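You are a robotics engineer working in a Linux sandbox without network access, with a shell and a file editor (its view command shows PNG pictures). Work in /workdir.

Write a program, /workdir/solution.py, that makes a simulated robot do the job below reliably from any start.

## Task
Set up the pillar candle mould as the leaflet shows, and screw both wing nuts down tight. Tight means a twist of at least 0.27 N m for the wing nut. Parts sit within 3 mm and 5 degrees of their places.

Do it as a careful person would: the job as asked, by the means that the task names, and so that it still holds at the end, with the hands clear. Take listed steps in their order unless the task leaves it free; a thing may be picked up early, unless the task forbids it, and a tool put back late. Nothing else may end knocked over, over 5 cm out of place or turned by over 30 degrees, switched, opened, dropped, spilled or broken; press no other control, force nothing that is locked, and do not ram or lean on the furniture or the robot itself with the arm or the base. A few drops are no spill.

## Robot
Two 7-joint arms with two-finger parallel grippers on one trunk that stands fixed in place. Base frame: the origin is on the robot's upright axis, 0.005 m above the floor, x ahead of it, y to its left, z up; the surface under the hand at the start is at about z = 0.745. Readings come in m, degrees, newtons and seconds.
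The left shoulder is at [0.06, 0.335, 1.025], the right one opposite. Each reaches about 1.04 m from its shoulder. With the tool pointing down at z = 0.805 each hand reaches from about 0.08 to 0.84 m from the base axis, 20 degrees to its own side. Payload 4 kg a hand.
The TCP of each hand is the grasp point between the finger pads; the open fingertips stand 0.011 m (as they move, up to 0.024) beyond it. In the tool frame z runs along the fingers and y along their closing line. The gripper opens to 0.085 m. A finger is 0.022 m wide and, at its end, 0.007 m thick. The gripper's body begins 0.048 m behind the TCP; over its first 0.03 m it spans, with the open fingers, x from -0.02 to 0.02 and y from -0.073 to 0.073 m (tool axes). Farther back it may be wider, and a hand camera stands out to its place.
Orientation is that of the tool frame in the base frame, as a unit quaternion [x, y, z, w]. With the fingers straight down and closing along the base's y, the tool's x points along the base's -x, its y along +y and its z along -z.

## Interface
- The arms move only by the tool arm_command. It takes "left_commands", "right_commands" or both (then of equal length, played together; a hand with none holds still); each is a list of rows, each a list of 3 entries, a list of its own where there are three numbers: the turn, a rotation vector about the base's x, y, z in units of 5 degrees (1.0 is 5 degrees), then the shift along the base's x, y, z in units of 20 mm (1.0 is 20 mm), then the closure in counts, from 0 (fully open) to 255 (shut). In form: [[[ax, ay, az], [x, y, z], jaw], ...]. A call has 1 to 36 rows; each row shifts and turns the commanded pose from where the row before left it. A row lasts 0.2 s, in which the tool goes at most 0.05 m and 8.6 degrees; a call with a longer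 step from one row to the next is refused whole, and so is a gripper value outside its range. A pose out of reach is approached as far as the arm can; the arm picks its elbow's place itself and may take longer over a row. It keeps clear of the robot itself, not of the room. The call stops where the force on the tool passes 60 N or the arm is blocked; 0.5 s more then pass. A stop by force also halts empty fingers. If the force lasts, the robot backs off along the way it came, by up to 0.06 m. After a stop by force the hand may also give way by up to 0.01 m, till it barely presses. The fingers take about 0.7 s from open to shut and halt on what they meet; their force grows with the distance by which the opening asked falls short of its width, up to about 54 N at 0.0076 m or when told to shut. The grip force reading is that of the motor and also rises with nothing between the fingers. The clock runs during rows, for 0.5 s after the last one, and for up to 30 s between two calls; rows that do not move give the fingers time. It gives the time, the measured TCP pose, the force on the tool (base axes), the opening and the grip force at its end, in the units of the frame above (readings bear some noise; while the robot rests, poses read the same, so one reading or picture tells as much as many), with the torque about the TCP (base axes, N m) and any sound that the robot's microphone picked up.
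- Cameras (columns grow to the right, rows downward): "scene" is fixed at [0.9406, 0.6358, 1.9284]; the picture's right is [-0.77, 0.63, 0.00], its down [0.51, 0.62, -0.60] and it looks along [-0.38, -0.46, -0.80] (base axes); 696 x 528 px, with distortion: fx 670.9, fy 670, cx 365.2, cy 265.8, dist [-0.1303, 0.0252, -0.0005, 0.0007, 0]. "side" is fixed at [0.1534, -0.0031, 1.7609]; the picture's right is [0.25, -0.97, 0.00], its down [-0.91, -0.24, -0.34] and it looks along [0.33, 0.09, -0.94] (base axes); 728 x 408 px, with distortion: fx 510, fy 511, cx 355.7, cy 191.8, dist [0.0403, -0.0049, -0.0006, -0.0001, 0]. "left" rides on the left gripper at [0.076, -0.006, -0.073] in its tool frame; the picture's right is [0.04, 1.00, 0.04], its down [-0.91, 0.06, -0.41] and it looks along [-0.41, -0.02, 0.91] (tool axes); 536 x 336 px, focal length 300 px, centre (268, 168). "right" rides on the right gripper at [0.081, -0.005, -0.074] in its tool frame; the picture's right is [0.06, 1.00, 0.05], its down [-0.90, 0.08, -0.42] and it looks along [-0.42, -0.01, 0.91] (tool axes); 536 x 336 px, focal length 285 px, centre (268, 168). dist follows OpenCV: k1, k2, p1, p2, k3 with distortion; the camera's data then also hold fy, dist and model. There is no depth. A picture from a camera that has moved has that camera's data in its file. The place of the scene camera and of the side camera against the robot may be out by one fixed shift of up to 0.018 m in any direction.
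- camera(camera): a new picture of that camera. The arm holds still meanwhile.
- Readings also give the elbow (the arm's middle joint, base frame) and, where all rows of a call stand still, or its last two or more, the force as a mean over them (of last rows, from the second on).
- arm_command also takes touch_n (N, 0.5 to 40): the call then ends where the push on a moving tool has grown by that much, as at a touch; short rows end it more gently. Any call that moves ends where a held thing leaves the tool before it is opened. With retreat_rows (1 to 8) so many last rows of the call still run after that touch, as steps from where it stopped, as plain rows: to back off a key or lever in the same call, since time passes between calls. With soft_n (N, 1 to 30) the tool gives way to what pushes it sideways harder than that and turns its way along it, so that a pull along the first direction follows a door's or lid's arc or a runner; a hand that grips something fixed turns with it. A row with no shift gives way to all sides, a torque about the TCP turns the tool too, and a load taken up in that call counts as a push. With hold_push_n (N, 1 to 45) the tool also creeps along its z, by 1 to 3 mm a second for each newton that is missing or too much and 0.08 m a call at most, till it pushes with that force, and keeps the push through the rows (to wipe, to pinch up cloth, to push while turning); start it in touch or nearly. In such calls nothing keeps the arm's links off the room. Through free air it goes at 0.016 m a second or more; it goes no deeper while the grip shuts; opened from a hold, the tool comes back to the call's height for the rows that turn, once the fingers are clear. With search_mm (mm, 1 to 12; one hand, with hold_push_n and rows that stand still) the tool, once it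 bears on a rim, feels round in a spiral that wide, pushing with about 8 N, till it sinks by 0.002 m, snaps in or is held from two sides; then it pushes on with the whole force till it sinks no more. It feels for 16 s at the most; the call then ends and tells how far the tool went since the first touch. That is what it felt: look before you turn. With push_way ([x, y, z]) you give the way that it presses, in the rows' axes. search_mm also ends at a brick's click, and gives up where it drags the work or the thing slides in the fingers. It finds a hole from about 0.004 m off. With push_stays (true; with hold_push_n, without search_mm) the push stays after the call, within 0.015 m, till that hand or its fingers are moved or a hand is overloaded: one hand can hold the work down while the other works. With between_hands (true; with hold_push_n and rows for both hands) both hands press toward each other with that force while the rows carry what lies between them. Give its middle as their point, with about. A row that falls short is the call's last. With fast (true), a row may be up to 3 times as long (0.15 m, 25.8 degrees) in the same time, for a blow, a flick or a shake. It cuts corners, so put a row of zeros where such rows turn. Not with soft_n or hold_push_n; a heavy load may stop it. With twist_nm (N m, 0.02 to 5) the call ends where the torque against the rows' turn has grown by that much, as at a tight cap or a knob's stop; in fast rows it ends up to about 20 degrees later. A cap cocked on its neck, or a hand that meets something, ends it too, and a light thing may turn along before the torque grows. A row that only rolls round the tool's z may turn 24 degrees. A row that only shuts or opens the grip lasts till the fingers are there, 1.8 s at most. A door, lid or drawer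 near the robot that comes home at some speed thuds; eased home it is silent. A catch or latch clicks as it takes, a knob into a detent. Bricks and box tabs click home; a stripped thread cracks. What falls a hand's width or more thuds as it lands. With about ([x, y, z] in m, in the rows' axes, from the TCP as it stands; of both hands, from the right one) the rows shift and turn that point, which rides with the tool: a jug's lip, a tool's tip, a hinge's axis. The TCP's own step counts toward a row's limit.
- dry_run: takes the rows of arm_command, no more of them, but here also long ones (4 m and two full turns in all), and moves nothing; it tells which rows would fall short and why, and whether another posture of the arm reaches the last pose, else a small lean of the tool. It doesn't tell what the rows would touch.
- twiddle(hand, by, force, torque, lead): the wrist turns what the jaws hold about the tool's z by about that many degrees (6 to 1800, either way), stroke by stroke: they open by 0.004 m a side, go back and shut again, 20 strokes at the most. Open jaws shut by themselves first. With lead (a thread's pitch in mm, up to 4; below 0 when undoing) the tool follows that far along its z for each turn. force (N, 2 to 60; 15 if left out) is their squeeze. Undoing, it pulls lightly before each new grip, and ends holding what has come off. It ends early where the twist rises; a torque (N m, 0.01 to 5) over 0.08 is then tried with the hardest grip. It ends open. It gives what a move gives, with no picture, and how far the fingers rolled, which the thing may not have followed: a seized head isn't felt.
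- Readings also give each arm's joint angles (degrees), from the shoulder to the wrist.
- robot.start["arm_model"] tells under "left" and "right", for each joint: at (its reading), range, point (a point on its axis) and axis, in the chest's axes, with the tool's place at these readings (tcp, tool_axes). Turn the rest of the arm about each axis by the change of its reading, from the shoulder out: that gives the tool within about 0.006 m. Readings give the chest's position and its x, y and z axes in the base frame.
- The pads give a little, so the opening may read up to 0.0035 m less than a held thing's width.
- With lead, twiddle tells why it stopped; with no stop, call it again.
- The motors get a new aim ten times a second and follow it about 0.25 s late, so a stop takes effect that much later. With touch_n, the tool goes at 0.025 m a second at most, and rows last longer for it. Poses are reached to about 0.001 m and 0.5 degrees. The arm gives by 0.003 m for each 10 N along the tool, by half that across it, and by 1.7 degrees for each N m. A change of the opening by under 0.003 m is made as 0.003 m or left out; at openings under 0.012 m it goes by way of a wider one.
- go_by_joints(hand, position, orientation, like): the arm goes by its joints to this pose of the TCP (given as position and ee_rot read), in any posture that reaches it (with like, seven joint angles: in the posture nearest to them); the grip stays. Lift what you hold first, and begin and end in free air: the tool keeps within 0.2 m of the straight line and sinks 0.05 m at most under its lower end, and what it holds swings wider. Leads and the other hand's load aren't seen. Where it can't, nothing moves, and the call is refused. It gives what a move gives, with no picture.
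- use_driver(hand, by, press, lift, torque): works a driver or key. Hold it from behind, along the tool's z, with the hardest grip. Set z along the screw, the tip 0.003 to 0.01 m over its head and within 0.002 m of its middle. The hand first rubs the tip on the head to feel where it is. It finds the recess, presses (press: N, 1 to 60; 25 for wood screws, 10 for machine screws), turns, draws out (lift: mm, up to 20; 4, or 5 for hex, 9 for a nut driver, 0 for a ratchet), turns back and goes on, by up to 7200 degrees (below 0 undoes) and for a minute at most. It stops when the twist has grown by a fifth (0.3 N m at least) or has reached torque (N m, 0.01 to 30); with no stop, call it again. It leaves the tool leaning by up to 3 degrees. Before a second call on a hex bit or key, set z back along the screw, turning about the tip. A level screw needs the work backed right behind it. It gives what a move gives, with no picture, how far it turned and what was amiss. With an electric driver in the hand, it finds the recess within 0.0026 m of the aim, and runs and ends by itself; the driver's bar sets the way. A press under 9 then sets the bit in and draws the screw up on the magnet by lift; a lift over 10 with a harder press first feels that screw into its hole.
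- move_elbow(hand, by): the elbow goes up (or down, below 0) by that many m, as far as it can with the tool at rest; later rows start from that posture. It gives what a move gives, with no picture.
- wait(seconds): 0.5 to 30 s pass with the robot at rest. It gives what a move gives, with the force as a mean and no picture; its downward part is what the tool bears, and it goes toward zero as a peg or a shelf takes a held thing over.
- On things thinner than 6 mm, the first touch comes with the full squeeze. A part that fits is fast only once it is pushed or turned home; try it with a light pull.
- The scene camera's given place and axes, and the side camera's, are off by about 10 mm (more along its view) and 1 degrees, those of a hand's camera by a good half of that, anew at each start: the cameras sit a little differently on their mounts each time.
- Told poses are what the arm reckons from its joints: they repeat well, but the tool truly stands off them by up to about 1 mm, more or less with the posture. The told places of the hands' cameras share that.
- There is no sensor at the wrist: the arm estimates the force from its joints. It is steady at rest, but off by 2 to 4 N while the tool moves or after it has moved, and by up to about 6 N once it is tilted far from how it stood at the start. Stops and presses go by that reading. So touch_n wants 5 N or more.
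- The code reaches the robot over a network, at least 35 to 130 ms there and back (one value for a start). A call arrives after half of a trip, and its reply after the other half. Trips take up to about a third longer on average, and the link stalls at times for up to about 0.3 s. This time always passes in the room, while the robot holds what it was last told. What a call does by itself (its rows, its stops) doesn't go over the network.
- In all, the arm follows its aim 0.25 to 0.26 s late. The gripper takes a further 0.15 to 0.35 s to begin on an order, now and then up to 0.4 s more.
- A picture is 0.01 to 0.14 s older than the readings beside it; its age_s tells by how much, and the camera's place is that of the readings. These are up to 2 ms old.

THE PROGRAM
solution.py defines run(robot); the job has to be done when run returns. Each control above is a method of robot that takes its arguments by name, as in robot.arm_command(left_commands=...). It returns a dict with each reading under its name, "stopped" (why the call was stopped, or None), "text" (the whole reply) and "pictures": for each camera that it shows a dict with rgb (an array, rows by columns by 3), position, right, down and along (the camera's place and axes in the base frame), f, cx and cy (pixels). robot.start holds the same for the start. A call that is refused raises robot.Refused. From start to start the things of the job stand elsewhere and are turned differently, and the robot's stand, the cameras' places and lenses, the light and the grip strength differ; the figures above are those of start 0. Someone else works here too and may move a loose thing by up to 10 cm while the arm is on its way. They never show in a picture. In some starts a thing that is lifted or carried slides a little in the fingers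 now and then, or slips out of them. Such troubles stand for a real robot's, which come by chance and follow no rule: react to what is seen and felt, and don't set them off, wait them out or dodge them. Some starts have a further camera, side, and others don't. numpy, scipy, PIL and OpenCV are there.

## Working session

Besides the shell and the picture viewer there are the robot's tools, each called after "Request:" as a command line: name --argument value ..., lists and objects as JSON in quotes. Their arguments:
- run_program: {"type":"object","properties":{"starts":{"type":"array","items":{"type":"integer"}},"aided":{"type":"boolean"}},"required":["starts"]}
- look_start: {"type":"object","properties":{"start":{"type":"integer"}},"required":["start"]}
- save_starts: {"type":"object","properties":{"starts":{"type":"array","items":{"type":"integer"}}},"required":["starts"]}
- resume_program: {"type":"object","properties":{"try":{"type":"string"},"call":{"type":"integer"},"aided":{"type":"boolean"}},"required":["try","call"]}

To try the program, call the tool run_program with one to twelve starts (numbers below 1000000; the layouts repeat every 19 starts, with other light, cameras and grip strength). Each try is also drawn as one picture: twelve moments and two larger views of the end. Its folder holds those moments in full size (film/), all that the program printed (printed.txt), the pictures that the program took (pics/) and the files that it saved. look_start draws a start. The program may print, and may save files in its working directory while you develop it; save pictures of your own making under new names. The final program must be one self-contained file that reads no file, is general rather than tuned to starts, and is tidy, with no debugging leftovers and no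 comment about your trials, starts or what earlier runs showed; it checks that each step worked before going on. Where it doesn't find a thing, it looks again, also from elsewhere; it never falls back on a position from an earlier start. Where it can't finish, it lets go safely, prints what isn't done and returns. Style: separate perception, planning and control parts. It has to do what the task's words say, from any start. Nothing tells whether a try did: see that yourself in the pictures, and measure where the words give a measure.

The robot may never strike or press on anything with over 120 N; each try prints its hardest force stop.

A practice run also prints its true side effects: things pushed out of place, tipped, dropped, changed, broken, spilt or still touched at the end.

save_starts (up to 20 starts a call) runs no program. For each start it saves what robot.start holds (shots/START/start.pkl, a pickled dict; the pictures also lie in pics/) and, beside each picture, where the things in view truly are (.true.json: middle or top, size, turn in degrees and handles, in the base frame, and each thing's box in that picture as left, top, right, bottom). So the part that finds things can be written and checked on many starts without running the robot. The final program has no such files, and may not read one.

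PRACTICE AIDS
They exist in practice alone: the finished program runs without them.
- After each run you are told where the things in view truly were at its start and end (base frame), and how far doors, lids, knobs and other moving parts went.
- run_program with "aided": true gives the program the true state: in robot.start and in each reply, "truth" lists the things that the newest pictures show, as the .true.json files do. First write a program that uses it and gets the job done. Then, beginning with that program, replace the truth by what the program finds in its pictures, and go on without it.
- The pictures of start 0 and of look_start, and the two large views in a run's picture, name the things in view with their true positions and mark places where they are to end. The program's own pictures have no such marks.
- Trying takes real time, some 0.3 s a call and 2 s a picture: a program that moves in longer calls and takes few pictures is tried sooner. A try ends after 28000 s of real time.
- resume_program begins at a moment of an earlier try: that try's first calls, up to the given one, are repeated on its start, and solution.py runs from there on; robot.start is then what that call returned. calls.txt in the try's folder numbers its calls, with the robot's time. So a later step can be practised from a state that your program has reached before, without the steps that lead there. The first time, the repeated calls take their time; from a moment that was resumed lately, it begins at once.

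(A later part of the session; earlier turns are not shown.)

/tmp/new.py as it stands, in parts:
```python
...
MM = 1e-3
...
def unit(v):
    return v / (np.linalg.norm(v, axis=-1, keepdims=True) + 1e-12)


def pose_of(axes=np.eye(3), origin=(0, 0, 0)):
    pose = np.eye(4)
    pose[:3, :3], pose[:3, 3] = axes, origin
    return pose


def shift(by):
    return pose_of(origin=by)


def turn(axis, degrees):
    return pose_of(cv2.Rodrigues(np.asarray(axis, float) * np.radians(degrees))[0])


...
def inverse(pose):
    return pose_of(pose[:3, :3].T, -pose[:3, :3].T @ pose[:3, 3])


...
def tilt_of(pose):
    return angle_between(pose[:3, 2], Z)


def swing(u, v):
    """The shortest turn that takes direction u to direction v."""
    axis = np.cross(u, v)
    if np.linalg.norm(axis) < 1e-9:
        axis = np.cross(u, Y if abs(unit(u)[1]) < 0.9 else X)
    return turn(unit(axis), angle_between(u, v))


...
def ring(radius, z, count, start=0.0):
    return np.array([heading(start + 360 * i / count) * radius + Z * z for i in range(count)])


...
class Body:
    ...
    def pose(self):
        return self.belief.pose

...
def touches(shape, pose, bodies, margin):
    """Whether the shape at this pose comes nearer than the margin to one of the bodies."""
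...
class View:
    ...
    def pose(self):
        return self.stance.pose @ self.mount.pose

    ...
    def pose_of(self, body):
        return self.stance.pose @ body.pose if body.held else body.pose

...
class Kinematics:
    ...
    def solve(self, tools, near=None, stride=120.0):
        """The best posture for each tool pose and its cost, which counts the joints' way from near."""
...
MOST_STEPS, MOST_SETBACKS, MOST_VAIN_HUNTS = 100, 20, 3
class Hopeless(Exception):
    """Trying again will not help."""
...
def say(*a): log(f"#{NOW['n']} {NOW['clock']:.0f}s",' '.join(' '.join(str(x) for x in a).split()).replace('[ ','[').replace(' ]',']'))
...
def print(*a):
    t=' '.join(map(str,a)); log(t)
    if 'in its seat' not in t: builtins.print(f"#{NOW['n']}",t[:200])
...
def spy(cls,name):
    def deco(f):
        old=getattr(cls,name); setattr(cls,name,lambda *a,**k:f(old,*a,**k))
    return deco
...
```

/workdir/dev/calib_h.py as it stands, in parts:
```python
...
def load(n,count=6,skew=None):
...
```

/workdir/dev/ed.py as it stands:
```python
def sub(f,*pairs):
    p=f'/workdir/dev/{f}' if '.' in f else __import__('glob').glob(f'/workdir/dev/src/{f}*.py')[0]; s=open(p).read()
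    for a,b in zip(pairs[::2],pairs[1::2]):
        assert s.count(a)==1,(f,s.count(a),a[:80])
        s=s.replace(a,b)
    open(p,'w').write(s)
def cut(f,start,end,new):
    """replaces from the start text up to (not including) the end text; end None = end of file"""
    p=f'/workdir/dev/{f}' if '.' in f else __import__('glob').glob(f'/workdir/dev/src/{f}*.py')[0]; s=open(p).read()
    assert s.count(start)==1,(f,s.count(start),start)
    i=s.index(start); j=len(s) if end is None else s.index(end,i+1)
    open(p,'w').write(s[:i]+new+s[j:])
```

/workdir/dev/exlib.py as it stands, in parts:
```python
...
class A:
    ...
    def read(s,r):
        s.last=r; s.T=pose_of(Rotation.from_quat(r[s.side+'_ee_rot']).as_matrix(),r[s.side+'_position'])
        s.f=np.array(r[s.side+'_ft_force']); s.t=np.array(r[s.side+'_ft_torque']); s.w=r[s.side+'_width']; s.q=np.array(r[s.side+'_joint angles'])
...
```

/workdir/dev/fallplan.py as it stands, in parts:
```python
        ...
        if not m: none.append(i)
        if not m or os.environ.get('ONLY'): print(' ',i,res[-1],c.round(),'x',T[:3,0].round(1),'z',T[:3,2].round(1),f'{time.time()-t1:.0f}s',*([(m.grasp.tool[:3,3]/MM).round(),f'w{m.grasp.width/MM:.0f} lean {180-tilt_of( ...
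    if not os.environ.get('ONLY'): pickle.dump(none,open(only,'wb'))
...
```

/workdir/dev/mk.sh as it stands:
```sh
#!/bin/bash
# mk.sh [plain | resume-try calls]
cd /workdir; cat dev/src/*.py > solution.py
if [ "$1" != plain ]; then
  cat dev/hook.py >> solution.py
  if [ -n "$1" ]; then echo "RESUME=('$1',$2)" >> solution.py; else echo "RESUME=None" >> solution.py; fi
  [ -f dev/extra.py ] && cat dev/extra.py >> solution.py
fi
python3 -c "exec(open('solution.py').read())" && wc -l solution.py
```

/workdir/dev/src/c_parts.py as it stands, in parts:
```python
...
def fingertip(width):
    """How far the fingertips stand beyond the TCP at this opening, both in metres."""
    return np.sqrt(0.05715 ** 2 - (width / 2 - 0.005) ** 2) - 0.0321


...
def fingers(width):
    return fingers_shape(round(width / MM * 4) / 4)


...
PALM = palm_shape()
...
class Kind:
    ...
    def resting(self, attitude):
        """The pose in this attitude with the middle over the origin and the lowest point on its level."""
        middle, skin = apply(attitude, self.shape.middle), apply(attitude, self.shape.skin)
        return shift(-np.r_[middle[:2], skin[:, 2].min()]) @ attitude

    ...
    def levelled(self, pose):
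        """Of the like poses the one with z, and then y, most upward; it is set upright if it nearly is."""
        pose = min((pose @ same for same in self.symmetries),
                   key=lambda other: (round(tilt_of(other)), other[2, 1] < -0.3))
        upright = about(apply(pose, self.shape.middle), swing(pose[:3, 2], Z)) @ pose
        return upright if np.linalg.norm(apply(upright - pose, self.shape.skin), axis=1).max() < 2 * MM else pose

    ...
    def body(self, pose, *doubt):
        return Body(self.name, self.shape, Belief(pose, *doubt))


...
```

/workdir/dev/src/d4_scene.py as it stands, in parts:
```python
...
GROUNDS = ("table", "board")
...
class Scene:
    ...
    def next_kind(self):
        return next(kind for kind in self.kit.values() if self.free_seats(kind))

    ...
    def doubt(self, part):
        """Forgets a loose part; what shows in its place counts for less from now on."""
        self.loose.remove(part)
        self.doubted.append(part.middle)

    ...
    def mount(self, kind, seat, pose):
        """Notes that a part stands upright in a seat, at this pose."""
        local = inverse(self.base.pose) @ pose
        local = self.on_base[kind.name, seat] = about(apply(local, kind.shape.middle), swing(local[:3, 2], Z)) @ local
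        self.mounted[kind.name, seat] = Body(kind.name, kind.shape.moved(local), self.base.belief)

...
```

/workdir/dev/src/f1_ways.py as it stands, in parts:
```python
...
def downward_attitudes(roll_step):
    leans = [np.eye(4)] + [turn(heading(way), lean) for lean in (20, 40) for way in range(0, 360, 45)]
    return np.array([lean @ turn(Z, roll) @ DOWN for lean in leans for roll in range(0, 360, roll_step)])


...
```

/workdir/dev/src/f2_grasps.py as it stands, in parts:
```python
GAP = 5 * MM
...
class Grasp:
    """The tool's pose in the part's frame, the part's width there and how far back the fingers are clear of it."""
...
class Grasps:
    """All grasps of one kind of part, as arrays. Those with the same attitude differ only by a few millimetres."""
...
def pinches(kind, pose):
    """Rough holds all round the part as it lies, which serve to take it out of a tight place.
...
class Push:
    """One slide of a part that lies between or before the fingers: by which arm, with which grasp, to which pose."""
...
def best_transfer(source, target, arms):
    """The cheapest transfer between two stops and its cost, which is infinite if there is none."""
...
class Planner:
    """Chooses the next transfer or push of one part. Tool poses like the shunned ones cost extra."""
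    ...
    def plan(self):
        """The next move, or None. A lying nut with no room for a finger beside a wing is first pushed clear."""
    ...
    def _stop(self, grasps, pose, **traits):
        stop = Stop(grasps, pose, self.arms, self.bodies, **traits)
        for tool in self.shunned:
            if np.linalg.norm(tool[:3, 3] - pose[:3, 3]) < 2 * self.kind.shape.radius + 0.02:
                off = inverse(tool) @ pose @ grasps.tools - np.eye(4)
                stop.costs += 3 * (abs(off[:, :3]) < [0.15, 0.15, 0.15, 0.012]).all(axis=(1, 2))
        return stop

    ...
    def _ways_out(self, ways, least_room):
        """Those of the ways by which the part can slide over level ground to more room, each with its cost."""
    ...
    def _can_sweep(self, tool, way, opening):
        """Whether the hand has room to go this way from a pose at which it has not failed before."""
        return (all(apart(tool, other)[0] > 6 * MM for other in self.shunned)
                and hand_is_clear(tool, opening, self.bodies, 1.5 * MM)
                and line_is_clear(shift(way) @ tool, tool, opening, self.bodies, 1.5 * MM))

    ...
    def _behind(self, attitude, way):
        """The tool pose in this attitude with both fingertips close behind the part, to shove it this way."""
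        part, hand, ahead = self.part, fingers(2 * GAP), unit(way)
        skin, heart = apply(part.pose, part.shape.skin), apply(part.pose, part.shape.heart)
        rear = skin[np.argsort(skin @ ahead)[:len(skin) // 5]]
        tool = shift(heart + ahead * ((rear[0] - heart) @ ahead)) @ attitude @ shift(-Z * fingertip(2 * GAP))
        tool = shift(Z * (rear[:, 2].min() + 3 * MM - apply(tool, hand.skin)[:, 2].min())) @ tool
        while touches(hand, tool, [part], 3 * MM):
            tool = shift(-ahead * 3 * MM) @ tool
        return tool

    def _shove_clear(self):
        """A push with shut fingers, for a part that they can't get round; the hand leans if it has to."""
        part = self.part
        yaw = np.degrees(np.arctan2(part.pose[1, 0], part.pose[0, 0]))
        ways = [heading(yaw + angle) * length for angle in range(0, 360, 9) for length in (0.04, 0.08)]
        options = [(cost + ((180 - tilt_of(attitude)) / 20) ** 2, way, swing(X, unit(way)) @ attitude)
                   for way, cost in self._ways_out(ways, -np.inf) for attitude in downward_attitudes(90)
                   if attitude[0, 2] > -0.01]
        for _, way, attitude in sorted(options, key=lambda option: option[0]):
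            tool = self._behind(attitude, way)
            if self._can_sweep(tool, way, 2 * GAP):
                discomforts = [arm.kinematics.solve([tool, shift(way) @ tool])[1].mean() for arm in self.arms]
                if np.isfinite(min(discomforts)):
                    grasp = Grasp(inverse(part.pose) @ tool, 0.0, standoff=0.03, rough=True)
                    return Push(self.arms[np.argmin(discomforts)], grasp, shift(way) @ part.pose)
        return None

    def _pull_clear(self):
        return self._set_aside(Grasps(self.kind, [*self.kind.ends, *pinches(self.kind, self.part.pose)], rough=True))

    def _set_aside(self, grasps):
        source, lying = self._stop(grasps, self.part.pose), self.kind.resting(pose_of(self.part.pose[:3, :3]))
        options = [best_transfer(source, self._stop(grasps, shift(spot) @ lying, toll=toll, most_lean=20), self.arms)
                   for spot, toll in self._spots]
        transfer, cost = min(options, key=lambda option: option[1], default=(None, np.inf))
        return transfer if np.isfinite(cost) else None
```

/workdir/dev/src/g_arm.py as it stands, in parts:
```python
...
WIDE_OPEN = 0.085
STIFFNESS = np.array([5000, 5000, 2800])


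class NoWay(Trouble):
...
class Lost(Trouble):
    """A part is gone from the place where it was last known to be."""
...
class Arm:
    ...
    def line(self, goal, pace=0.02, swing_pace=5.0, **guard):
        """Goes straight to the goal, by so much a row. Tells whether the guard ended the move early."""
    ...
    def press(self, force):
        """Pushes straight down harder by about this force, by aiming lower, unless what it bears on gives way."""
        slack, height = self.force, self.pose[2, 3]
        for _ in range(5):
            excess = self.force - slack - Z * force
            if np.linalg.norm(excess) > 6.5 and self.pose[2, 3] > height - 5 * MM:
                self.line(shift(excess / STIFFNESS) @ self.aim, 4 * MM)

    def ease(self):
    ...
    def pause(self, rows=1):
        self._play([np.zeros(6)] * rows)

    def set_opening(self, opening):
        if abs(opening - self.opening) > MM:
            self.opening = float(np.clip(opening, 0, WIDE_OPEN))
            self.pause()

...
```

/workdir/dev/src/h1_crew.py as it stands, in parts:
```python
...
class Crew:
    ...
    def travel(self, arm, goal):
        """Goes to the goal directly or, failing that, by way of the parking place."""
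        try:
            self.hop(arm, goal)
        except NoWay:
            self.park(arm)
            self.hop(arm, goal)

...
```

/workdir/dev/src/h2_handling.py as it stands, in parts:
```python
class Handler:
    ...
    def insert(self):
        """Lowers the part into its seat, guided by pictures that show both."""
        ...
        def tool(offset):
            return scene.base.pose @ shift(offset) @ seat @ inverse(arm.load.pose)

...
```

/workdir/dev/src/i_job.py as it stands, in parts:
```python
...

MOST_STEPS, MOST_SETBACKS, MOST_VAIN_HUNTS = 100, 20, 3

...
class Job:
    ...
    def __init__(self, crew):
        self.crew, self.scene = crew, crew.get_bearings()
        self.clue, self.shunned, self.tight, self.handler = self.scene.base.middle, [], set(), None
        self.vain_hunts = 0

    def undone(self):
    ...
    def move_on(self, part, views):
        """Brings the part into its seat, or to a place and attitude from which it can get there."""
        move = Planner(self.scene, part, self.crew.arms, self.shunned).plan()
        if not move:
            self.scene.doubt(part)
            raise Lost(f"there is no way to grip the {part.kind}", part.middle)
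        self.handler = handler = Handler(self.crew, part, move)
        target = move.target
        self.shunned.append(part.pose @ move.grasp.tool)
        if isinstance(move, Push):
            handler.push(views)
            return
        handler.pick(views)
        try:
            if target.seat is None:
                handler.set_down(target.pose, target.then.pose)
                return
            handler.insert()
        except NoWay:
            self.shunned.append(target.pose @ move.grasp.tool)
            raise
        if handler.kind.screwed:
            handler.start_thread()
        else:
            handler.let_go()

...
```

```bash
cd /workdir && export OMP_NUM_THREADS=1 OPENBLAS_NUM_THREADS=1; python - <<'E'
import sys; sys.path.insert(0,'dev')
from ed import *
cut('f2','    def _pull_clear(self):',None,'''    def _pull_clear(self):
        kind = self.kind
        return (self._set_aside(Grasps(kind, pinches(kind, self.part.pose), rough=True))
                or (self._set_aside(Grasps(kind, kind.ends), most_lean=75) if kind.ends else None))

    def _set_aside(self, grasps, most_lean=20):
        source, lying = self._stop(grasps, self.part.pose), self.kind.resting(pose_of(self.part.pose[:3, :3]))
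        targets = [self._stop(grasps, shift(spot) @ lying, toll=toll, most_lean=most_lean) for spot, toll in self._spots]
        transfer, cost = min((best_transfer(source, target, self.arms) for target in targets),
                             key=lambda option: option[1], default=(None, np.inf))
        return transfer if np.isfinite(cost) else None


''')
E
ONLY=1 timeout 550 python dev/fallplan.py 058_start177 bar > /tmp/fp177b.txt 2>&1 & ONLY=1 timeout 550 python dev/fallplan.py 058_start145 bar > /tmp/fp145b.txt 2>&1; wait; paste <(cat /tmp/fp177b.txt | sed 's/  */ /g; s/ x \[.*\] z \[[^]]*\]//') <(cat /tmp/fp145b.txt | sed 's/  */ /g; s/\[[^]]*\] x \[.*\] z \[[^]]*\]//')
```

```text
 0 none [ -9. -32. 30.] 3s	 0 none  3s
 1 none [ 0. 31. 30.] 3s	 1 none  3s
 2 none [ 0. 43. 22.] 3s	 2 push  3s [-93. 20. 18.] w0 lean 40
 3 none [ 0. -43. 22.] 3s	 3 push  3s [-96. 20. 6.] w0 lean 40
 4 none [ 0. 36. 25.] 2s	 4 none  2s
 5 none [ 0. -36. 25.] 3s	 5 none  2s
 6 none [40. 0. 25.] 1s	 6 none  2s
 7 none [34. 0. 30.] 2s	 7 none  2s
 8 none [ 0. 54. 10.] 3s	 8 none  3s
 9 push [ 0. -59. 5.] 3s [88. -2. 30.] w0 lean 40	 9 push  3s [88. -2. 30.] w0 lean 40
 10 push [ 0. 59. 5.] 2s [88. 2. 30.] w0 lean 40	 10 push  2s [-88. 2. 30.] w0 lean 40
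 13 push [-45. -77. 5.] 3s [-87. 5. 31.] w0 lean 20	 13 push  3s [-92. 13. 29.] w0 lean 40
 22 push [-13. 73. 5.] 2s [ 86. -11. 30.] w0 lean 40	 22 push  2s [-86. -11. 30.] w0 lean 40
 23 push [ 31. -67. 5.] 2s [86. 11. 30.] w0 lean 40	 23 push  3s [-94. -1. 29.] w0 lean 40
 34 push [ 12. -72. 10.] 3s [96. 20. 6.] w0 lean 40	 34 push  3s [-85. 21. -5.] w0 lean 40
 35 push [ 5. 74. 5.] 2s [ 86. -11. 30.] w0 lean 40	 35 push  3s [-86. -11. 30.] w0 lean 40
 37 push [-29. 78. 5.] 3s [ 86. -11. 30.] w0 lean 40	 37 push  3s [-81. -23. 30.] w0 lean 40
 38 push [ 8. -69. 5.] 3s [88. -2. 30.] w0 lean 40	 38 push  3s [-86. 11. 30.] w0 lean 40
 40 none [ 5. -64. 5.] 3s	 40 none  3s
 44 push [-10. 80. 5.] 3s [-86. -11. 30.] w0 lean 40	 44 push  4s [-86. -11. 30.] w0 lean 40
 45 push [58. 73. 5.] 2s [ 84. -18. 31.] w0 lean 20	 45 push  3s [ 63. -26. 30.] w0 lean 40
 50 push [10. 68. 10.] 3s [87. 21. 3.] w0 lean 40	 50 push  3s [87. 21. 3.] w0 lean 40
 51 push [43. 59. 5.] 3s [ 86. -11. 30.] w0 lean 40	 51 push  3s [ 84. -18. 31.] w0 lean 20
 52 push [ 65. -74. 5.] 3s [63. 26. 30.] w0 lean 40	 52 push  4s [85. 14. 28.] w0 lean 0
 55 push [-41. 84. 5.] 3s [-93. -6. 30.] w0 lean 20	 55 push  3s [-93. -6. 30.] w0 lean 20
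 59 push [ 23. -80. 5.] 4s [94. -1. 29.] w0 lean 40	 59 push  3s [-63. 26. 30.] w0 lean 40
 64 push [-13. -68. 5.] 3s [88. -2. 30.] w0 lean 40	 64 push  3s [-86. 11. 30.] w0 lean 40
 65 push [-25. -80. 5.] 4s [81. 23. 30.] w0 lean 40	 65 push  3s [-86. 11. 30.] w0 lean 40
 67 push [ 41. -77. 5.] 3s [63. 26. 30.] w0 lean 40	 67 push  4s [91. 14. 28.] w0 lean 0
 99 push [ 16. -67. 5.] 3s [86. 11. 30.] w0 lean 40	 99 push  3s [-88. -2. 30.] w0 lean 40
 101 push [12. 77. 5.] 3s [ 92. -13. 29.] w0 lean 40	 101 push  3s [-93. -6. 30.] w0 lean 20
 107 push [-9. 65. 5.] 3s [-88. 2. 30.] w0 lean 40	 107 push  3s [-88. 2. 30.] w0 lean 40
 110 push [ 11. -63. 10.] 3s [87. 21. 8.] w0 lean 40	 110 push  4s [87. 21. 8.] w0 lean 40
 126 push [-29. -75. 5.] 4s [81. 23. 30.] w0 lean 40	 126 push  3s [-94. -1. 29.] w0 lean 40
 127 push [-50. 73. 5.] 3s [-63. -26. 30.] w0 lean 40	 127 push  2s [-63. -26. 30.] w0 lean 40
058_start177 bar {'none': 10, 'push': 25} 98s	058_start145 bar {'push': 27, 'none': 8} 103s
```

```bash
cd /workdir && export OMP_NUM_THREADS=1 OPENBLAS_NUM_THREADS=1; cat > /tmp/dbg.py <<'E'
import sys,glob,pickle,time,os,collections
sys.modules['sol']=sys.modules['__main__']
exec(''.join(open(f).read() for f in sorted(glob.glob('/workdir/dev/src/*.py'))))
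np.set_printoptions(precision=2,suppress=True,linewidth=200)
scene,arms=pickle.load(open('/tmp/scene_058_start177.pkl','rb')); done,kn,poses=pickle.load(open('/tmp/fall_bar.pkl','rb')); kind=scene.kit[kn]
for n,s in done: scene.mount(scene.kit[n],s,scene.base.pose@scene.kit[n].seats[s])
for x,y,z,a,t in ((-9,-32,30,-2,90),(0,-77,5,0,0),(40,0,25,90,0)):
    T=shift(np.array([x,y,z])*MM)@turn(Z,a)@turn(X,t)@shift(-Z*5*MM); T[:3,3]*=scene.scale; part=kind.body(kind.levelled(scene.base.pose@T)); scene.loose=[part]
    P=Planner(scene,part,arms,[]); g=Grasps(kind,kind.ends); s=P._stop(g,part.pose); ok=np.flatnonzero(np.isfinite(s.costs).any(0)); print(len(P._spots),len(g.tools),len(ok)); why=collections.Counter()
    for i in ok:
        gr=g[i]; tool=part.pose@gr.tool; way=[tool@shift(-Z*b) for b in np.linspace(0,gr.standoff,4)]
        w=[f'palm-{b.kind}' for b in P.bodies if any(touches(PALM,p,[b],5*MM) for p in way[::3])][:1] or [f'fing-{b.kind}' for b in P.bodies if any(touches(fingers(gr.opening),shift(Z*1.6*MM*(b.kind in GROUNDS))@p,[b],MM) for p in way)][:1] or ['self']*(touches(PALM,tool,[part],3*MM) or any(touches(fingers(gr.opening),p,[part],2*MM) for p in way)) or [f'ok x{gr.tool[0,3]/MM//10*10:.0f} lean{(180-tilt_of(tool))//10*10:.0f}']
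        why[w[0]]+=1
    print(why)
E
python /tmp/dbg.py
```

```text
Traceback (most recent call last):
  File "/tmp/dbg.py", line 9, in <module>
    P=Planner(scene,part,arms,[]); g=Grasps(kind,kind.ends); s=P._stop(g,part.pose); ok=np.flatnonzero(np.isfinite(s.costs).any(0)); print(len(P._spots),len(g.tools),len(ok)); why=collections.Counter()
                                     ~~~~~~^^^^^^^^^^^^^^^^
  File "<string>", line 1543, in __init__
ValueError: not enough values to unpack (expected 4, got 0)
```

```bash
cd /workdir && export OMP_NUM_THREADS=1 OPENBLAS_NUM_THREADS=1; sed -i "s/; kind=scene.kit\[kn\]/; scene.kit=make_kit(scene.scale); kind=scene.kit[kn]/" dev/fallplan.py /tmp/dbg.py; python /tmp/dbg.py
ONLY=1 timeout 500 python dev/fallplan.py 058_start177 bar > /tmp/fp177b.txt 2>&1 & ONLY=1 timeout 500 python dev/fallplan.py 058_start145 bar > /tmp/fp145b.txt 2>&1; wait; paste <(cat /tmp/fp177b.txt | sed 's/  */ /g; s/ x \[.*\] z \[[^]]*\]//') <(cat /tmp/fp145b.txt | sed 's/  */ /g; s/\[[^]]*\] x \[.*\] z \[[^]]*\]//')
```

```text
8 11520 1352
Counter({'palm-base': 1134, 'fing-base': 136, 'palm-pin': 48, 'ok x-80 lean20': 6, 'ok x-80 lean30': 6, 'ok x-80 lean10': 4, 'ok x-90 lean30': 4, 'ok x-90 lean60': 3, 'ok x80 lean30': 2, 'ok x80 lean20': 2, 'ok x70 lean40': 2, 'ok x-80 lean60': 2, 'ok x-80 lean40': 1, 'ok x-90 lean50': 1, 'ok x-80 lean50': 1})
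7 11520 798
Counter({'fing-base': 648, 'palm-half': 116, 'palm-band': 32, 'palm-board': 2})
6 11520 796
Counter({'palm-base': 464, 'fing-half': 47, 'palm-half': 36, 'ok x60 lean0': 13, 'ok x-70 lean0': 13, 'fing-base': 12, 'ok x50 lean20': 12, 'palm-leaflet': 11, 'ok x50 lean0': 11, 'ok x-60 lean0': 11, 'ok x50 lean10': 10, 'ok x60 lean10': 10, 'ok x-60 lean30': 10, 'ok x-60 lean10': 10, 'ok x-70 lean10': 10, 'ok x60 lean20': 10, 'ok x40 lean10': 8, 'ok x-50 lean10': 8, 'ok x-70 lean30': 8, 'ok x-60 lean20': 6, 'ok x-80 lean30': 6, 'ok x-70 lean20': 6, 'ok x40 lean0': 5, 'ok x-50 lean0': 5, 'ok x50 lean30': 4, 'ok x60 lean30': 4, 'ok x60 lean50': 4, 'fing-band': 4, 'ok x70 lean10': 4, 'ok x70 lean20': 4, 'ok x70 lean30': 4, 'ok x70 lean50': 4, 'ok x-80 lean10': 4, 'ok x70 lean40': 3, 'ok x40 lean20': 2, 'ok x60 lean40': 2, 'ok x-50 lean20': 2, 'ok x70 lean0': 2, 'ok x-80 lean20': 2, 'ok x-80 lean0': 2, 'ok x40 lean40': 1, 'ok x50 lean50': 1, 'ok x50 lean40': 1})
 0 ok [ -9. -32. 30.] 2s [-78. 20. 5.] w9 lean 30	 0 ok  2s [-77. 20. 5.] w9 lean 30
 1 ok [ 0. 31. 30.] 2s [81. 18. 5.] w9 lean 30	 1 ok  2s [-81. 18. 5.] w9 lean 30
 2 ok [ 0. 43. 22.] 2s [-74. 22. 5.] w9 lean 38	 2 ok  2s [-74. 22. 5.] w9 lean 38
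 3 ok [ 0. -43. 22.] 2s [74. 22. 5.] w9 lean 37	 3 ok  2s [-74. 22. 5.] w9 lean 38
 4 none [ 0. 36. 25.] 3s	 4 none  3s
 5 none [ 0. -36. 25.] 3s	 5 none  3s
 6 ok [40. 0. 25.] 2s [-58. 0. 28.] w19 lean 23	 6 ok  2s [58. 0. 28.] w19 lean 23
 7 ok [34. 0. 30.] 2s [-57. 20. 5.] w9 lean 22	 7 ok  3s [57. 20. 5.] w9 lean 22
 8 none [ 0. 54. 10.] 4s	 8 none  4s
 9 push [ 0. -59. 5.] 4s [88. -2. 30.] w0 lean 40	 9 push  4s [88. -2. 30.] w0 lean 40
 10 push [ 0. 59. 5.] 3s [88. 2. 30.] w0 lean 40	 10 push  4s [-88. 2. 30.] w0 lean 40
 13 ok [-45. -77. 5.] 4s [-62. 0. 26.] w19 lean 0	 13 ok  4s [-61. 0. 26.] w19 lean 0
 22 push [-13. 73. 5.] 3s [ 86. -11. 30.] w0 lean 40	 22 push  4s [-86. -11. 30.] w0 lean 40
 23 ok [ 31. -67. 5.] 2s [70. 0. 26.] w19 lean 0	 23 ok  3s [69. -0. 26.] w19 lean 0
 34 ok [ 12. -72. 10.] 3s [-59. 19. 5.] w9 lean 30	 34 ok  3s [-59. 19. 5.] w9 lean 30
 35 push [ 5. 74. 5.] 3s [ 86. -11. 30.] w0 lean 40	 35 push  4s [-86. -11. 30.] w0 lean 40
 37 ok [-29. 78. 5.] 4s [-72. -0. 28.] w19 lean 15	 37 ok  4s [-72. 0. 28.] w19 lean 15
 38 push [ 8. -69. 5.] 4s [88. -2. 30.] w0 lean 40	 38 push  3s [-86. 11. 30.] w0 lean 40
 40 none [ 5. -64. 5.] 4s	 40 none  4s
 44 ok [-10. 80. 5.] 4s [58. 0. 28.] w19 lean 23	 44 ok  5s [52. -0. 30.] w19 lean 0
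 45 ok [58. 73. 5.] 3s [51. 0. 26.] w19 lean 8	 45 ok  3s [48. 0. 26.] w19 lean 0
 50 ok [10. 68. 10.] 3s [-74. 19. 5.] w9 lean 23	 50 ok  3s [-72. 19. 5.] w9 lean 30
 51 ok [43. 59. 5.] 3s [62. 0. 26.] w19 lean 0	 51 ok  3s [61. 0. 26.] w19 lean 0
 52 ok [ 65. -74. 5.] 4s [45. 0. 28.] w19 lean 15	 52 ok  4s [52. -0. 26.] w19 lean 0
 55 ok [-41. 84. 5.] 3s [44. 0. 28.] w19 lean 23	 55 ok  4s [44. 0. 28.] w19 lean 23
 59 ok [ 23. -80. 5.] 4s [-58. 0. 28.] w19 lean 22	 59 ok  4s [-58. 0. 28.] w19 lean 23
 64 push [-13. -68. 5.] 4s [88. -2. 30.] w0 lean 40	 64 push  3s [-86. 11. 30.] w0 lean 40
 65 ok [-25. -80. 5.] 5s [71. 0. 28.] w19 lean 23	 65 ok  4s [64. 0. 26.] w19 lean 8
 67 ok [ 41. -77. 5.] 3s [62. 0. 26.] w19 lean 0	 67 ok  4s [61. 0. 26.] w19 lean 0
 99 push [ 16. -67. 5.] 4s [86. 11. 30.] w0 lean 40	 99 push  4s [-88. -2. 30.] w0 lean 40
 101 push [12. 77. 5.] 4s [ 92. -13. 29.] w0 lean 40	 101 push  5s [-93. -6. 30.] w0 lean 20
 107 push [-9. 65. 5.] 3s [-88. 2. 30.] w0 lean 40	 107 push  4s [-88. 2. 30.] w0 lean 40
 110 push [ 11. -63. 10.] 4s [87. 21. 8.] w0 lean 40	 110 push  4s [87. 21. 8.] w0 lean 40
 126 ok [-29. -75. 5.] 4s [71. 0. 28.] w19 lean 23	 126 ok  4s [64. 0. 26.] w19 lean 8
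 127 ok [-50. 73. 5.] 3s [-64. 0. 26.] w19 lean 7	 127 ok  3s [-52. 0. 26.] w19 lean 0
058_start177 bar {'none': 4, 'push': 10, 'ok': 21} 117s	058_start145 bar {'ok': 21, 'none': 4, 'push': 10} 120s
```

```bash
cd /workdir && export OMP_NUM_THREADS=1 OPENBLAS_NUM_THREADS=1; python - <<'E'
import sys; sys.path.insert(0,'dev')
from ed import *
cut('f2','    def _shove_clear(self):','    def _pull_clear(self):','''    def _shove_clear(self):
        """A push with shut fingers, for a part that they can't get round; the hand leans if it has to."""
        part = self.part
        yaw = np.degrees(np.arctan2(part.pose[1, 0], part.pose[0, 0]))
        ways = self._ways_out(np.vstack([ring(length, 0, 40, yaw) for length in (0.04, 0.08, 0.12)]), -np.inf)
        trailing = [attitude for attitude in downward_attitudes(90) if attitude[0, 2] > -0.01]
        options = [(cost + ((180 - tilt_of(attitude)) / 20) ** 2 + abs(aside), way, attitude, aside * MM)
                   for (way, cost), attitude, aside in itertools.product(ways, trailing, (0, -6, 6))]
        for _, way, attitude, aside in sorted(options, key=lambda option: option[0]):
            frame = swing(X, unit(way))
            tool = shift(frame[:3, 1] * aside) @ self._behind(frame @ attitude, way)
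            if self._can_sweep(tool, way, 2 * GAP):
                discomforts = [arm.kinematics.solve([tool, shift(way) @ tool])[1].mean() for arm in self.arms]
                if np.isfinite(min(discomforts)):
                    grasp = Grasp(inverse(part.pose) @ tool, 0.0, standoff=0.03, rough=True)
                    return Push(self.arms[np.argmin(discomforts)], grasp, shift(way) @ part.pose)
        return None

''')
sub('f2','''        tool = shift(heart + ahead * ((rear[0] - heart) @ ahead)) @ attitude @ shift(-Z * fingertip(2 * GAP))
''','''        tool = shift(heart) @ attitude @ shift(-Z * fingertip(2 * GAP))
''')
sub('fallplan.py',"if m else []),flush=True)","if m else []),*([(inverse(part.pose)@m.target)[:3,3].round(3)] if isinstance(m,Push) else []),flush=True)")
E
ONLY=1 timeout 550 python dev/fallplan.py 058_start177 bar nut half2 > /tmp/fp177b.txt 2>&1 & ONLY=1 timeout 550 python dev/fallplan.py 058_start145 bar nut band > /tmp/fp145b.txt 2>&1; wait; cat /tmp/fp177b.txt /tmp/fp145b.txt | grep -v ' ok ' | sed 's/  */ /g; s/ x \[.*\] z \[[^]]*\]//'
```

```text
 4 push [ 0. 36. 25.] 6s [94. -0. 30.] w0 lean 20 [-0.119 0.019 -0. ]
 5 push [ 0. -36. 25.] 8s [94. 0. 30.] w0 lean 20 [-0.119 -0.019 -0. ]
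 8 push [ 0. 54. 10.] 9s [-89. 21. -3.] w0 lean 40 [ 0.119 -0. -0.019]
 9 push [ 0. -59. 5.] 10s [88. -2. 30.] w0 lean 40 [-0.079 -0.013 -0. ]
 10 push [ 0. 59. 5.] 7s [-88. 2. 30.] w0 lean 40 [0.119 0.019 0. ]
 22 push [-13. 73. 5.] 4s [ 88. -12. 30.] w0 lean 40 [-0.076 0.025 -0. ]
 35 push [ 5. 74. 5.] 4s [ 88. -12. 30.] w0 lean 40 [-0.076 0.025 -0. ]
 38 push [ 8. -69. 5.] 7s [87. -9. 31.] w0 lean 20 [-0.12 0. -0. ]
 40 push [ 5. -64. 5.] 9s [88. -1. 31.] w0 lean 20 [-0.119 -0.019 0. ]
 64 push [-13. -68. 5.] 5s [87. -9. 31.] w0 lean 20 [-0.12 -0. 0. ]
 99 push [ 16. -67. 5.] 6s [88. 12. 30.] w0 lean 40 [-0.114 -0.037 0. ]
 101 push [12. 77. 5.] 4s [ 93. -13. 29.] w0 lean 40 [-0.114 0.037 -0. ]
 107 push [-9. 65. 5.] 7s [-93. 16. 29.] w0 lean 40 [0.12 0. 0. ]
 110 push [ 11. -63. 10.] 8s [88. 21. 7.] w0 lean 40 [-0.119 0. 0.019]
058_start177 bar {'ok': 21, 'push': 14} 163s
 16 none [153. -40. 7.] 8s
 65 push [ 66. -12. 19.] 10s [-36. 30. 2.] w0 lean 40 [ 0.07 -0.02 -0.034]
058_start177 nut {'none': 1, 'push': 1} 17s
 31 none [133. -8. 13.] 2s
058_start177 half2 {'none': 1} 2s
 4 push [ 0. 36. 25.] 7s [-94. -0. 30.] w0 lean 20 [0.119 0.019 0. ]
 5 push [ 0. -36. 25.] 7s [-94. 0. 30.] w0 lean 20 [ 0.119 -0.019 0. ]
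 8 push [ 0. 54. 10.] 9s [-89. 21. -3.] w0 lean 40 [ 0.119 -0. -0.019]
 9 push [ 0. -59. 5.] 5s [88. -2. 30.] w0 lean 40 [-0.119 -0.019 -0. ]
 10 push [ 0. 59. 5.] 6s [-88. 2. 30.] w0 lean 40 [0.119 0.019 0. ]
 22 push [-13. 73. 5.] 5s [-94. 1. 29.] w0 lean 40 [0.119 0.019 0. ]
 35 push [ 5. 74. 5.] 4s [-93. -6. 30.] w0 lean 20 [0.119 0.019 0. ]
 38 push [ 8. -69. 5.] 5s [87. -9. 31.] w0 lean 20 [-0.12 0. 0. ]
 40 push [ 5. -64. 5.] 7s [94. -1. 29.] w0 lean 40 [-0.119 -0.019 0. ]
 64 push [-13. -68. 5.] 5s [87. -9. 31.] w0 lean 20 [-0.12 -0. 0. ]
 99 push [ 16. -67. 5.] 8s [-88. -2. 30.] w0 lean 40 [ 0.079 -0.013 0. ]
 101 push [12. 77. 5.] 5s [-87. 9. 31.] w0 lean 20 [ 0.12 -0. 0. ]
 107 push [-9. 65. 5.] 5s [-88. 2. 30.] w0 lean 40 [0.119 0.019 0. ]
 110 push [ 11. -63. 10.] 7s [88. 21. 7.] w0 lean 40 [-0.119 -0. 0.019]
058_start145 bar {'push': 14, 'ok': 21} 152s
 6 push [110. -12. 7.] 6s [-23. 25. 41.] w0 lean 20 [ 0.012 -0.002 -0.038]
 36 push [ 95. -41. 9.] 8s [-18. 19. 47.] w0 lean 20 [ 0.021 0.013 -0.031]
 42 push [98. -3. 9.] 10s [ 35. 3. -22.] w0 lean 40 [-0.047 0.049 0.042]
 55 push [105. 12. 7.] 6s [25. 29. 22.] w0 lean 20 [-0.07 0.01 -0.038]
 65 none [ 66. -12. 19.] 13s
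058_start145 nut {'push': 4, 'none': 1} 44s
 10 none [58. 15. 28.] 4s
058_start145 band {'none': 1} 4s
```

```bash
cd /workdir && sed -n 59,136p dev/src/d4_scene.py
```

```text
    def doubt(self, part):
        """Forgets a loose part; what shows in its place counts for less from now on."""
        self.loose.remove(part)
        self.doubted.append(part.middle)

    def _rated(self, kind, pose, views, others, reaches=(7, 5, 3, 2, 2)):
        body = refit(views, kind.body(pose, 15, 15), others, reaches)
        return merit(views, body, self.table, others), body

    def _candidates(self, kind, views, others, region):
        """Lists of rated bodies: lying in the usual ways, fallen onto a free seat or the base, leaning on the mould."""
        for lie in kind.lies:
            yield search(kind, lie, views, self.table, others, region)
        for seat in (self.base.pose @ kind.seats[seat] for seat in self.free_seats(kind)):
            if Plan.at(region, seat[:3, 3]):
                yield [self._rated(kind, seat @ shift(share * kind.entry) @ turn(Z, yaw), views, others)
                       for share in (0, 0.4, 0.8) for yaw in range(0, 180 if kind.screwed else 1, 20)]
        by_the_base = region & ndimage.binary_dilation(Plan.footprint([self.base]), iterations=10)
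        ledges = [self.table.height + height * MM for height in (3, 12, 20)]
        for lie in kind.lies if by_the_base.any() else ():
            yield search(kind, lie, views, self.table, others, by_the_base, ledges)
        by_the_mould = region & Plan.around(self.base.middle, 0.09 + kind.shape.radius / 2)
        for lie in kind.leanings() if by_the_mould.any() else ():
            yield search(kind, lie, views, self.table, others, by_the_mould)

    def _best(self, kind, views, others, region, enough, doubted=()):
        found = []
        for candidates in self._candidates(kind, views, others, region):
            found += [(value - sum(0.1 for place in doubted if np.linalg.norm(place - body.middle) < 0.03), body)
                      for value, body in candidates]
            found.sort(key=lambda result: -result[0])
            if found and found[0][0] > enough:
                break
        return found

    def take_stock(self, views, region, least):
        """Adds the missing parts that the views show over this region of the plan with at least this merit."""
        region = region & self.table.top & ~Plan.footprint([self.leaflet])
        for kind in map(self.kit.get, ("band", "bar", "half", "pin", "nut")):
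            if kind.screwed and self.table.wood and not self.sticks:
                self.sticks = [find_sticks(self.survey, self.table.wood, self.things())[0]]
            while self.missing(kind):
                found = self._best(kind, views, self.things(), region, SURE, self.doubted)
                if not found or found[0][0] < least:
                    break
                self.loose.append(kind.body(kind.levelled(found[0][1].pose)))

    def relocate(self, part, views):
        """The loose part as close views show it at or near its place, with its merit."""
        kind, others, radius = self.kit[part.kind], self.things(part), max(part.shape.radius, 0.04)
        near, wide = (Plan.around(apply(part.pose, part.shape.heart), reach) for reach in (0.7 * radius, 0.12))
        for board in self.table.boards + self.sticks:
            board.belief.renew(board.pose, (2, 2, 0.1), (0.02, 0.02, 0.4))
            refit(views, board, self.things())
        found = [self._rated(kind, part.pose, views, others, FROM_AFAR)]
        if found[0][0] < CERTAIN:
            found += [(value, body) for value, body in self._best(kind, views, others, near, CERTAIN)
                      if np.linalg.norm(body.middle - part.middle) < radius]
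            found += [self._rated(kind, pose, views, others) for pose in kind.rockings(best_of(found)[1].pose)]
        if best_of(found)[0] < CERTAIN:
            least = max(SURE, best_of(found)[0] + 0.1)
            found += [result for result in self._best(kind, views, others, wide & ~near, least) if result[0] > least]
        best, body = best_of(found)
        return best, kind.body(kind.levelled(body.pose))

    def confirm(self, part, view, earlier):
        """Corrects the part's pose by a view from just over it; tells whether it is still in its place."""
        kind, others = self.kit[part.kind], self.things(part)
        body = refit([view], kind.body(part.pose, (3, 3, 0.5), 1), others)
        if (np.linalg.norm(body.middle - part.middle) > 4 * MM
                or agreement([view], body, others) < 0.5 * agreement(earlier, part, others)):
            return False
        fit([(each, body) for each in (view, *earlier)], [body.belief, *(each.stance for each in earlier)], others,
            reaches=(4, 3, 2, 2))
        twist = twist_of(inverse(part.pose) @ body.pose)
        part.belief.pose = part.pose @ nudge(twist * [1, 1, 1, 0, 0, 1]) if tilt_of(part.pose) < 0.1 else body.pose
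        return True
```

```bash
cd /workdir && python - <<'E'
import sys; sys.path.insert(0,'dev')
from ed import *
sub('g_arm','''STIFFNESS = np.array([5000, 5000, 2800])
''','''STIFFNESS = np.array([5000, 5000, 2800])
DEEPEST_AIM = 35 * MM  # much farther from its aim, the arm counts as blocked
''','''            if np.linalg.norm(excess) > 6.5 and self.pose[2, 3] > height - 5 * MM:
                self.line(shift(excess / STIFFNESS) @ self.aim, 4 * MM)
''','''            room = DEEPEST_AIM - (self.pose[2, 3] - self.aim[2, 3])
            if np.linalg.norm(excess) > 6.5 and room > MM and self.pose[2, 3] > height - 5 * MM:
                self.line(shift(np.clip(excess / STIFFNESS, -room, room)) @ self.aim, 4 * MM)
''')
sub('i_job','MOST_STEPS, MOST_SETBACKS, MOST_VAIN_HUNTS = 100, 20, 3','MOST_STEPS, MOST_SETBACKS, MOST_VAIN_HUNTS, MOST_VAIN_MOVES = 100, 20, 3, 4',
'''        self.vain_hunts = 0
''','''        self.vain_hunts, self.tried_at = 0, []
''','''        move = Planner(self.scene, part, self.crew.arms, self.shunned).plan()
        if not move:
            self.scene.doubt(part)
            raise Lost(f"there is no way to grip the {part.kind}", part.middle)
''','''        tries_here = [place for place in self.tried_at if np.linalg.norm(place - part.middle) < 3 * MM]
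        move = len(tries_here) < MOST_VAIN_MOVES and Planner(self.scene, part, self.crew.arms, self.shunned).plan()
        self.tried_at = [*tries_here, part.middle] if move else []
        if not move:
            self.scene.doubt(part)
            raise Lost(f"there is no way to move the {part.kind}", part.middle)
''')
E
cat dev/chaos.py
```

```text
DROPPED={}; RNG=[]; LEFT=[9]
@spy(Handler,'pick')
def _(old,s,views):
    old(s,views); k=s.kind.name
    if not RNG: RNG.append(np.random.default_rng(int(s.arm.robot.start['pictures']['left']['rgb'].sum())))
    LEFT[0]=RNG[0].uniform(.03,.33) if DROPPED.get(k,0)<(2 if k in('half','nut') else 1) else 9
def _drop(s):
    k=s.load.kind; DROPPED[k]=DROPPED.get(k,0)+1
    say('CHAOS',k,apply(s.pose@s.load.pose,s.load.shape.skin).min(0)/MM)
    s.load=None; s.set_opening(s.width+0.008); s.pause(3)
    raise Lost('test drop '+k,s.pose[:3,3])
@spy(Arm,'climb')
def _(old,s,route):
    d=apart(s.aim,route.first)[0]
    if s.load:
        if d>LEFT[0]: s.move(between(s.aim,route.first,LEFT[0]/d),0.012); _drop(s)
        LEFT[0]-=d
    old(s,route)
@spy(Arm,'follow')
def _(old,s,route):
    if s.load:
        P=np.array([s.aim[:3,3]]+[s.kinematics.forward(q)[:3,3] for q in route.way]); S=np.linalg.norm(np.diff(P,axis=0),axis=1).cumsum()
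        if S[-1]>LEFT[0]:
            q=route.way[(S>LEFT[0]).argmax()]; s.jump(s.kinematics.forward(q),q); _drop(s)
        LEFT[0]-=S[-1]
        if route.last is not route.goal: LEFT[0]=9
    old(s,route)
Screwing.finish=lambda s:None
_print=print
def print(*a):
    t=' '.join(map(str,a))
    log(t) if 'test drop' in t or 'is tight' in t else _print(*a)
```

```bash
cd /workdir && cat > dev/extra.py <<'E'
DROPS=[0]; RNG=[]
class Enough(Exception): pass
@spy(Handler,'insert')
def _(old,s):
    if not RNG: RNG.append(np.random.default_rng(int(s.arm.robot.start['pictures']['left']['rgb'].sum())))
    if s.kind.name!='bar' or DROPS[0]>=3: return old(s)
    DROPS[0]+=1; r=RNG[0]; sc=s.scene; arm=s.arm
    off=np.array([r.uniform(-12,12),r.choice([-1,1])*r.uniform(36,66),-5])*MM
    s.crew.travel(arm,sc.base.pose@shift(off)@inverse(sc.base.pose)@s.target.pose@inverse(arm.load.pose))
    say('CHAOS',off/MM); arm.load=None; arm.set_opening(arm.width+0.006); arm.pause(3)
    raise Lost('test drop',arm.pose[:3,3])
@spy(Job,'advance')
def _(old,s):
    if s.scene.next_kind().name=='nut': raise Hopeless('end of test')
    old(s)
E
dev/mk.sh
```

```text
2651 solution.py
```

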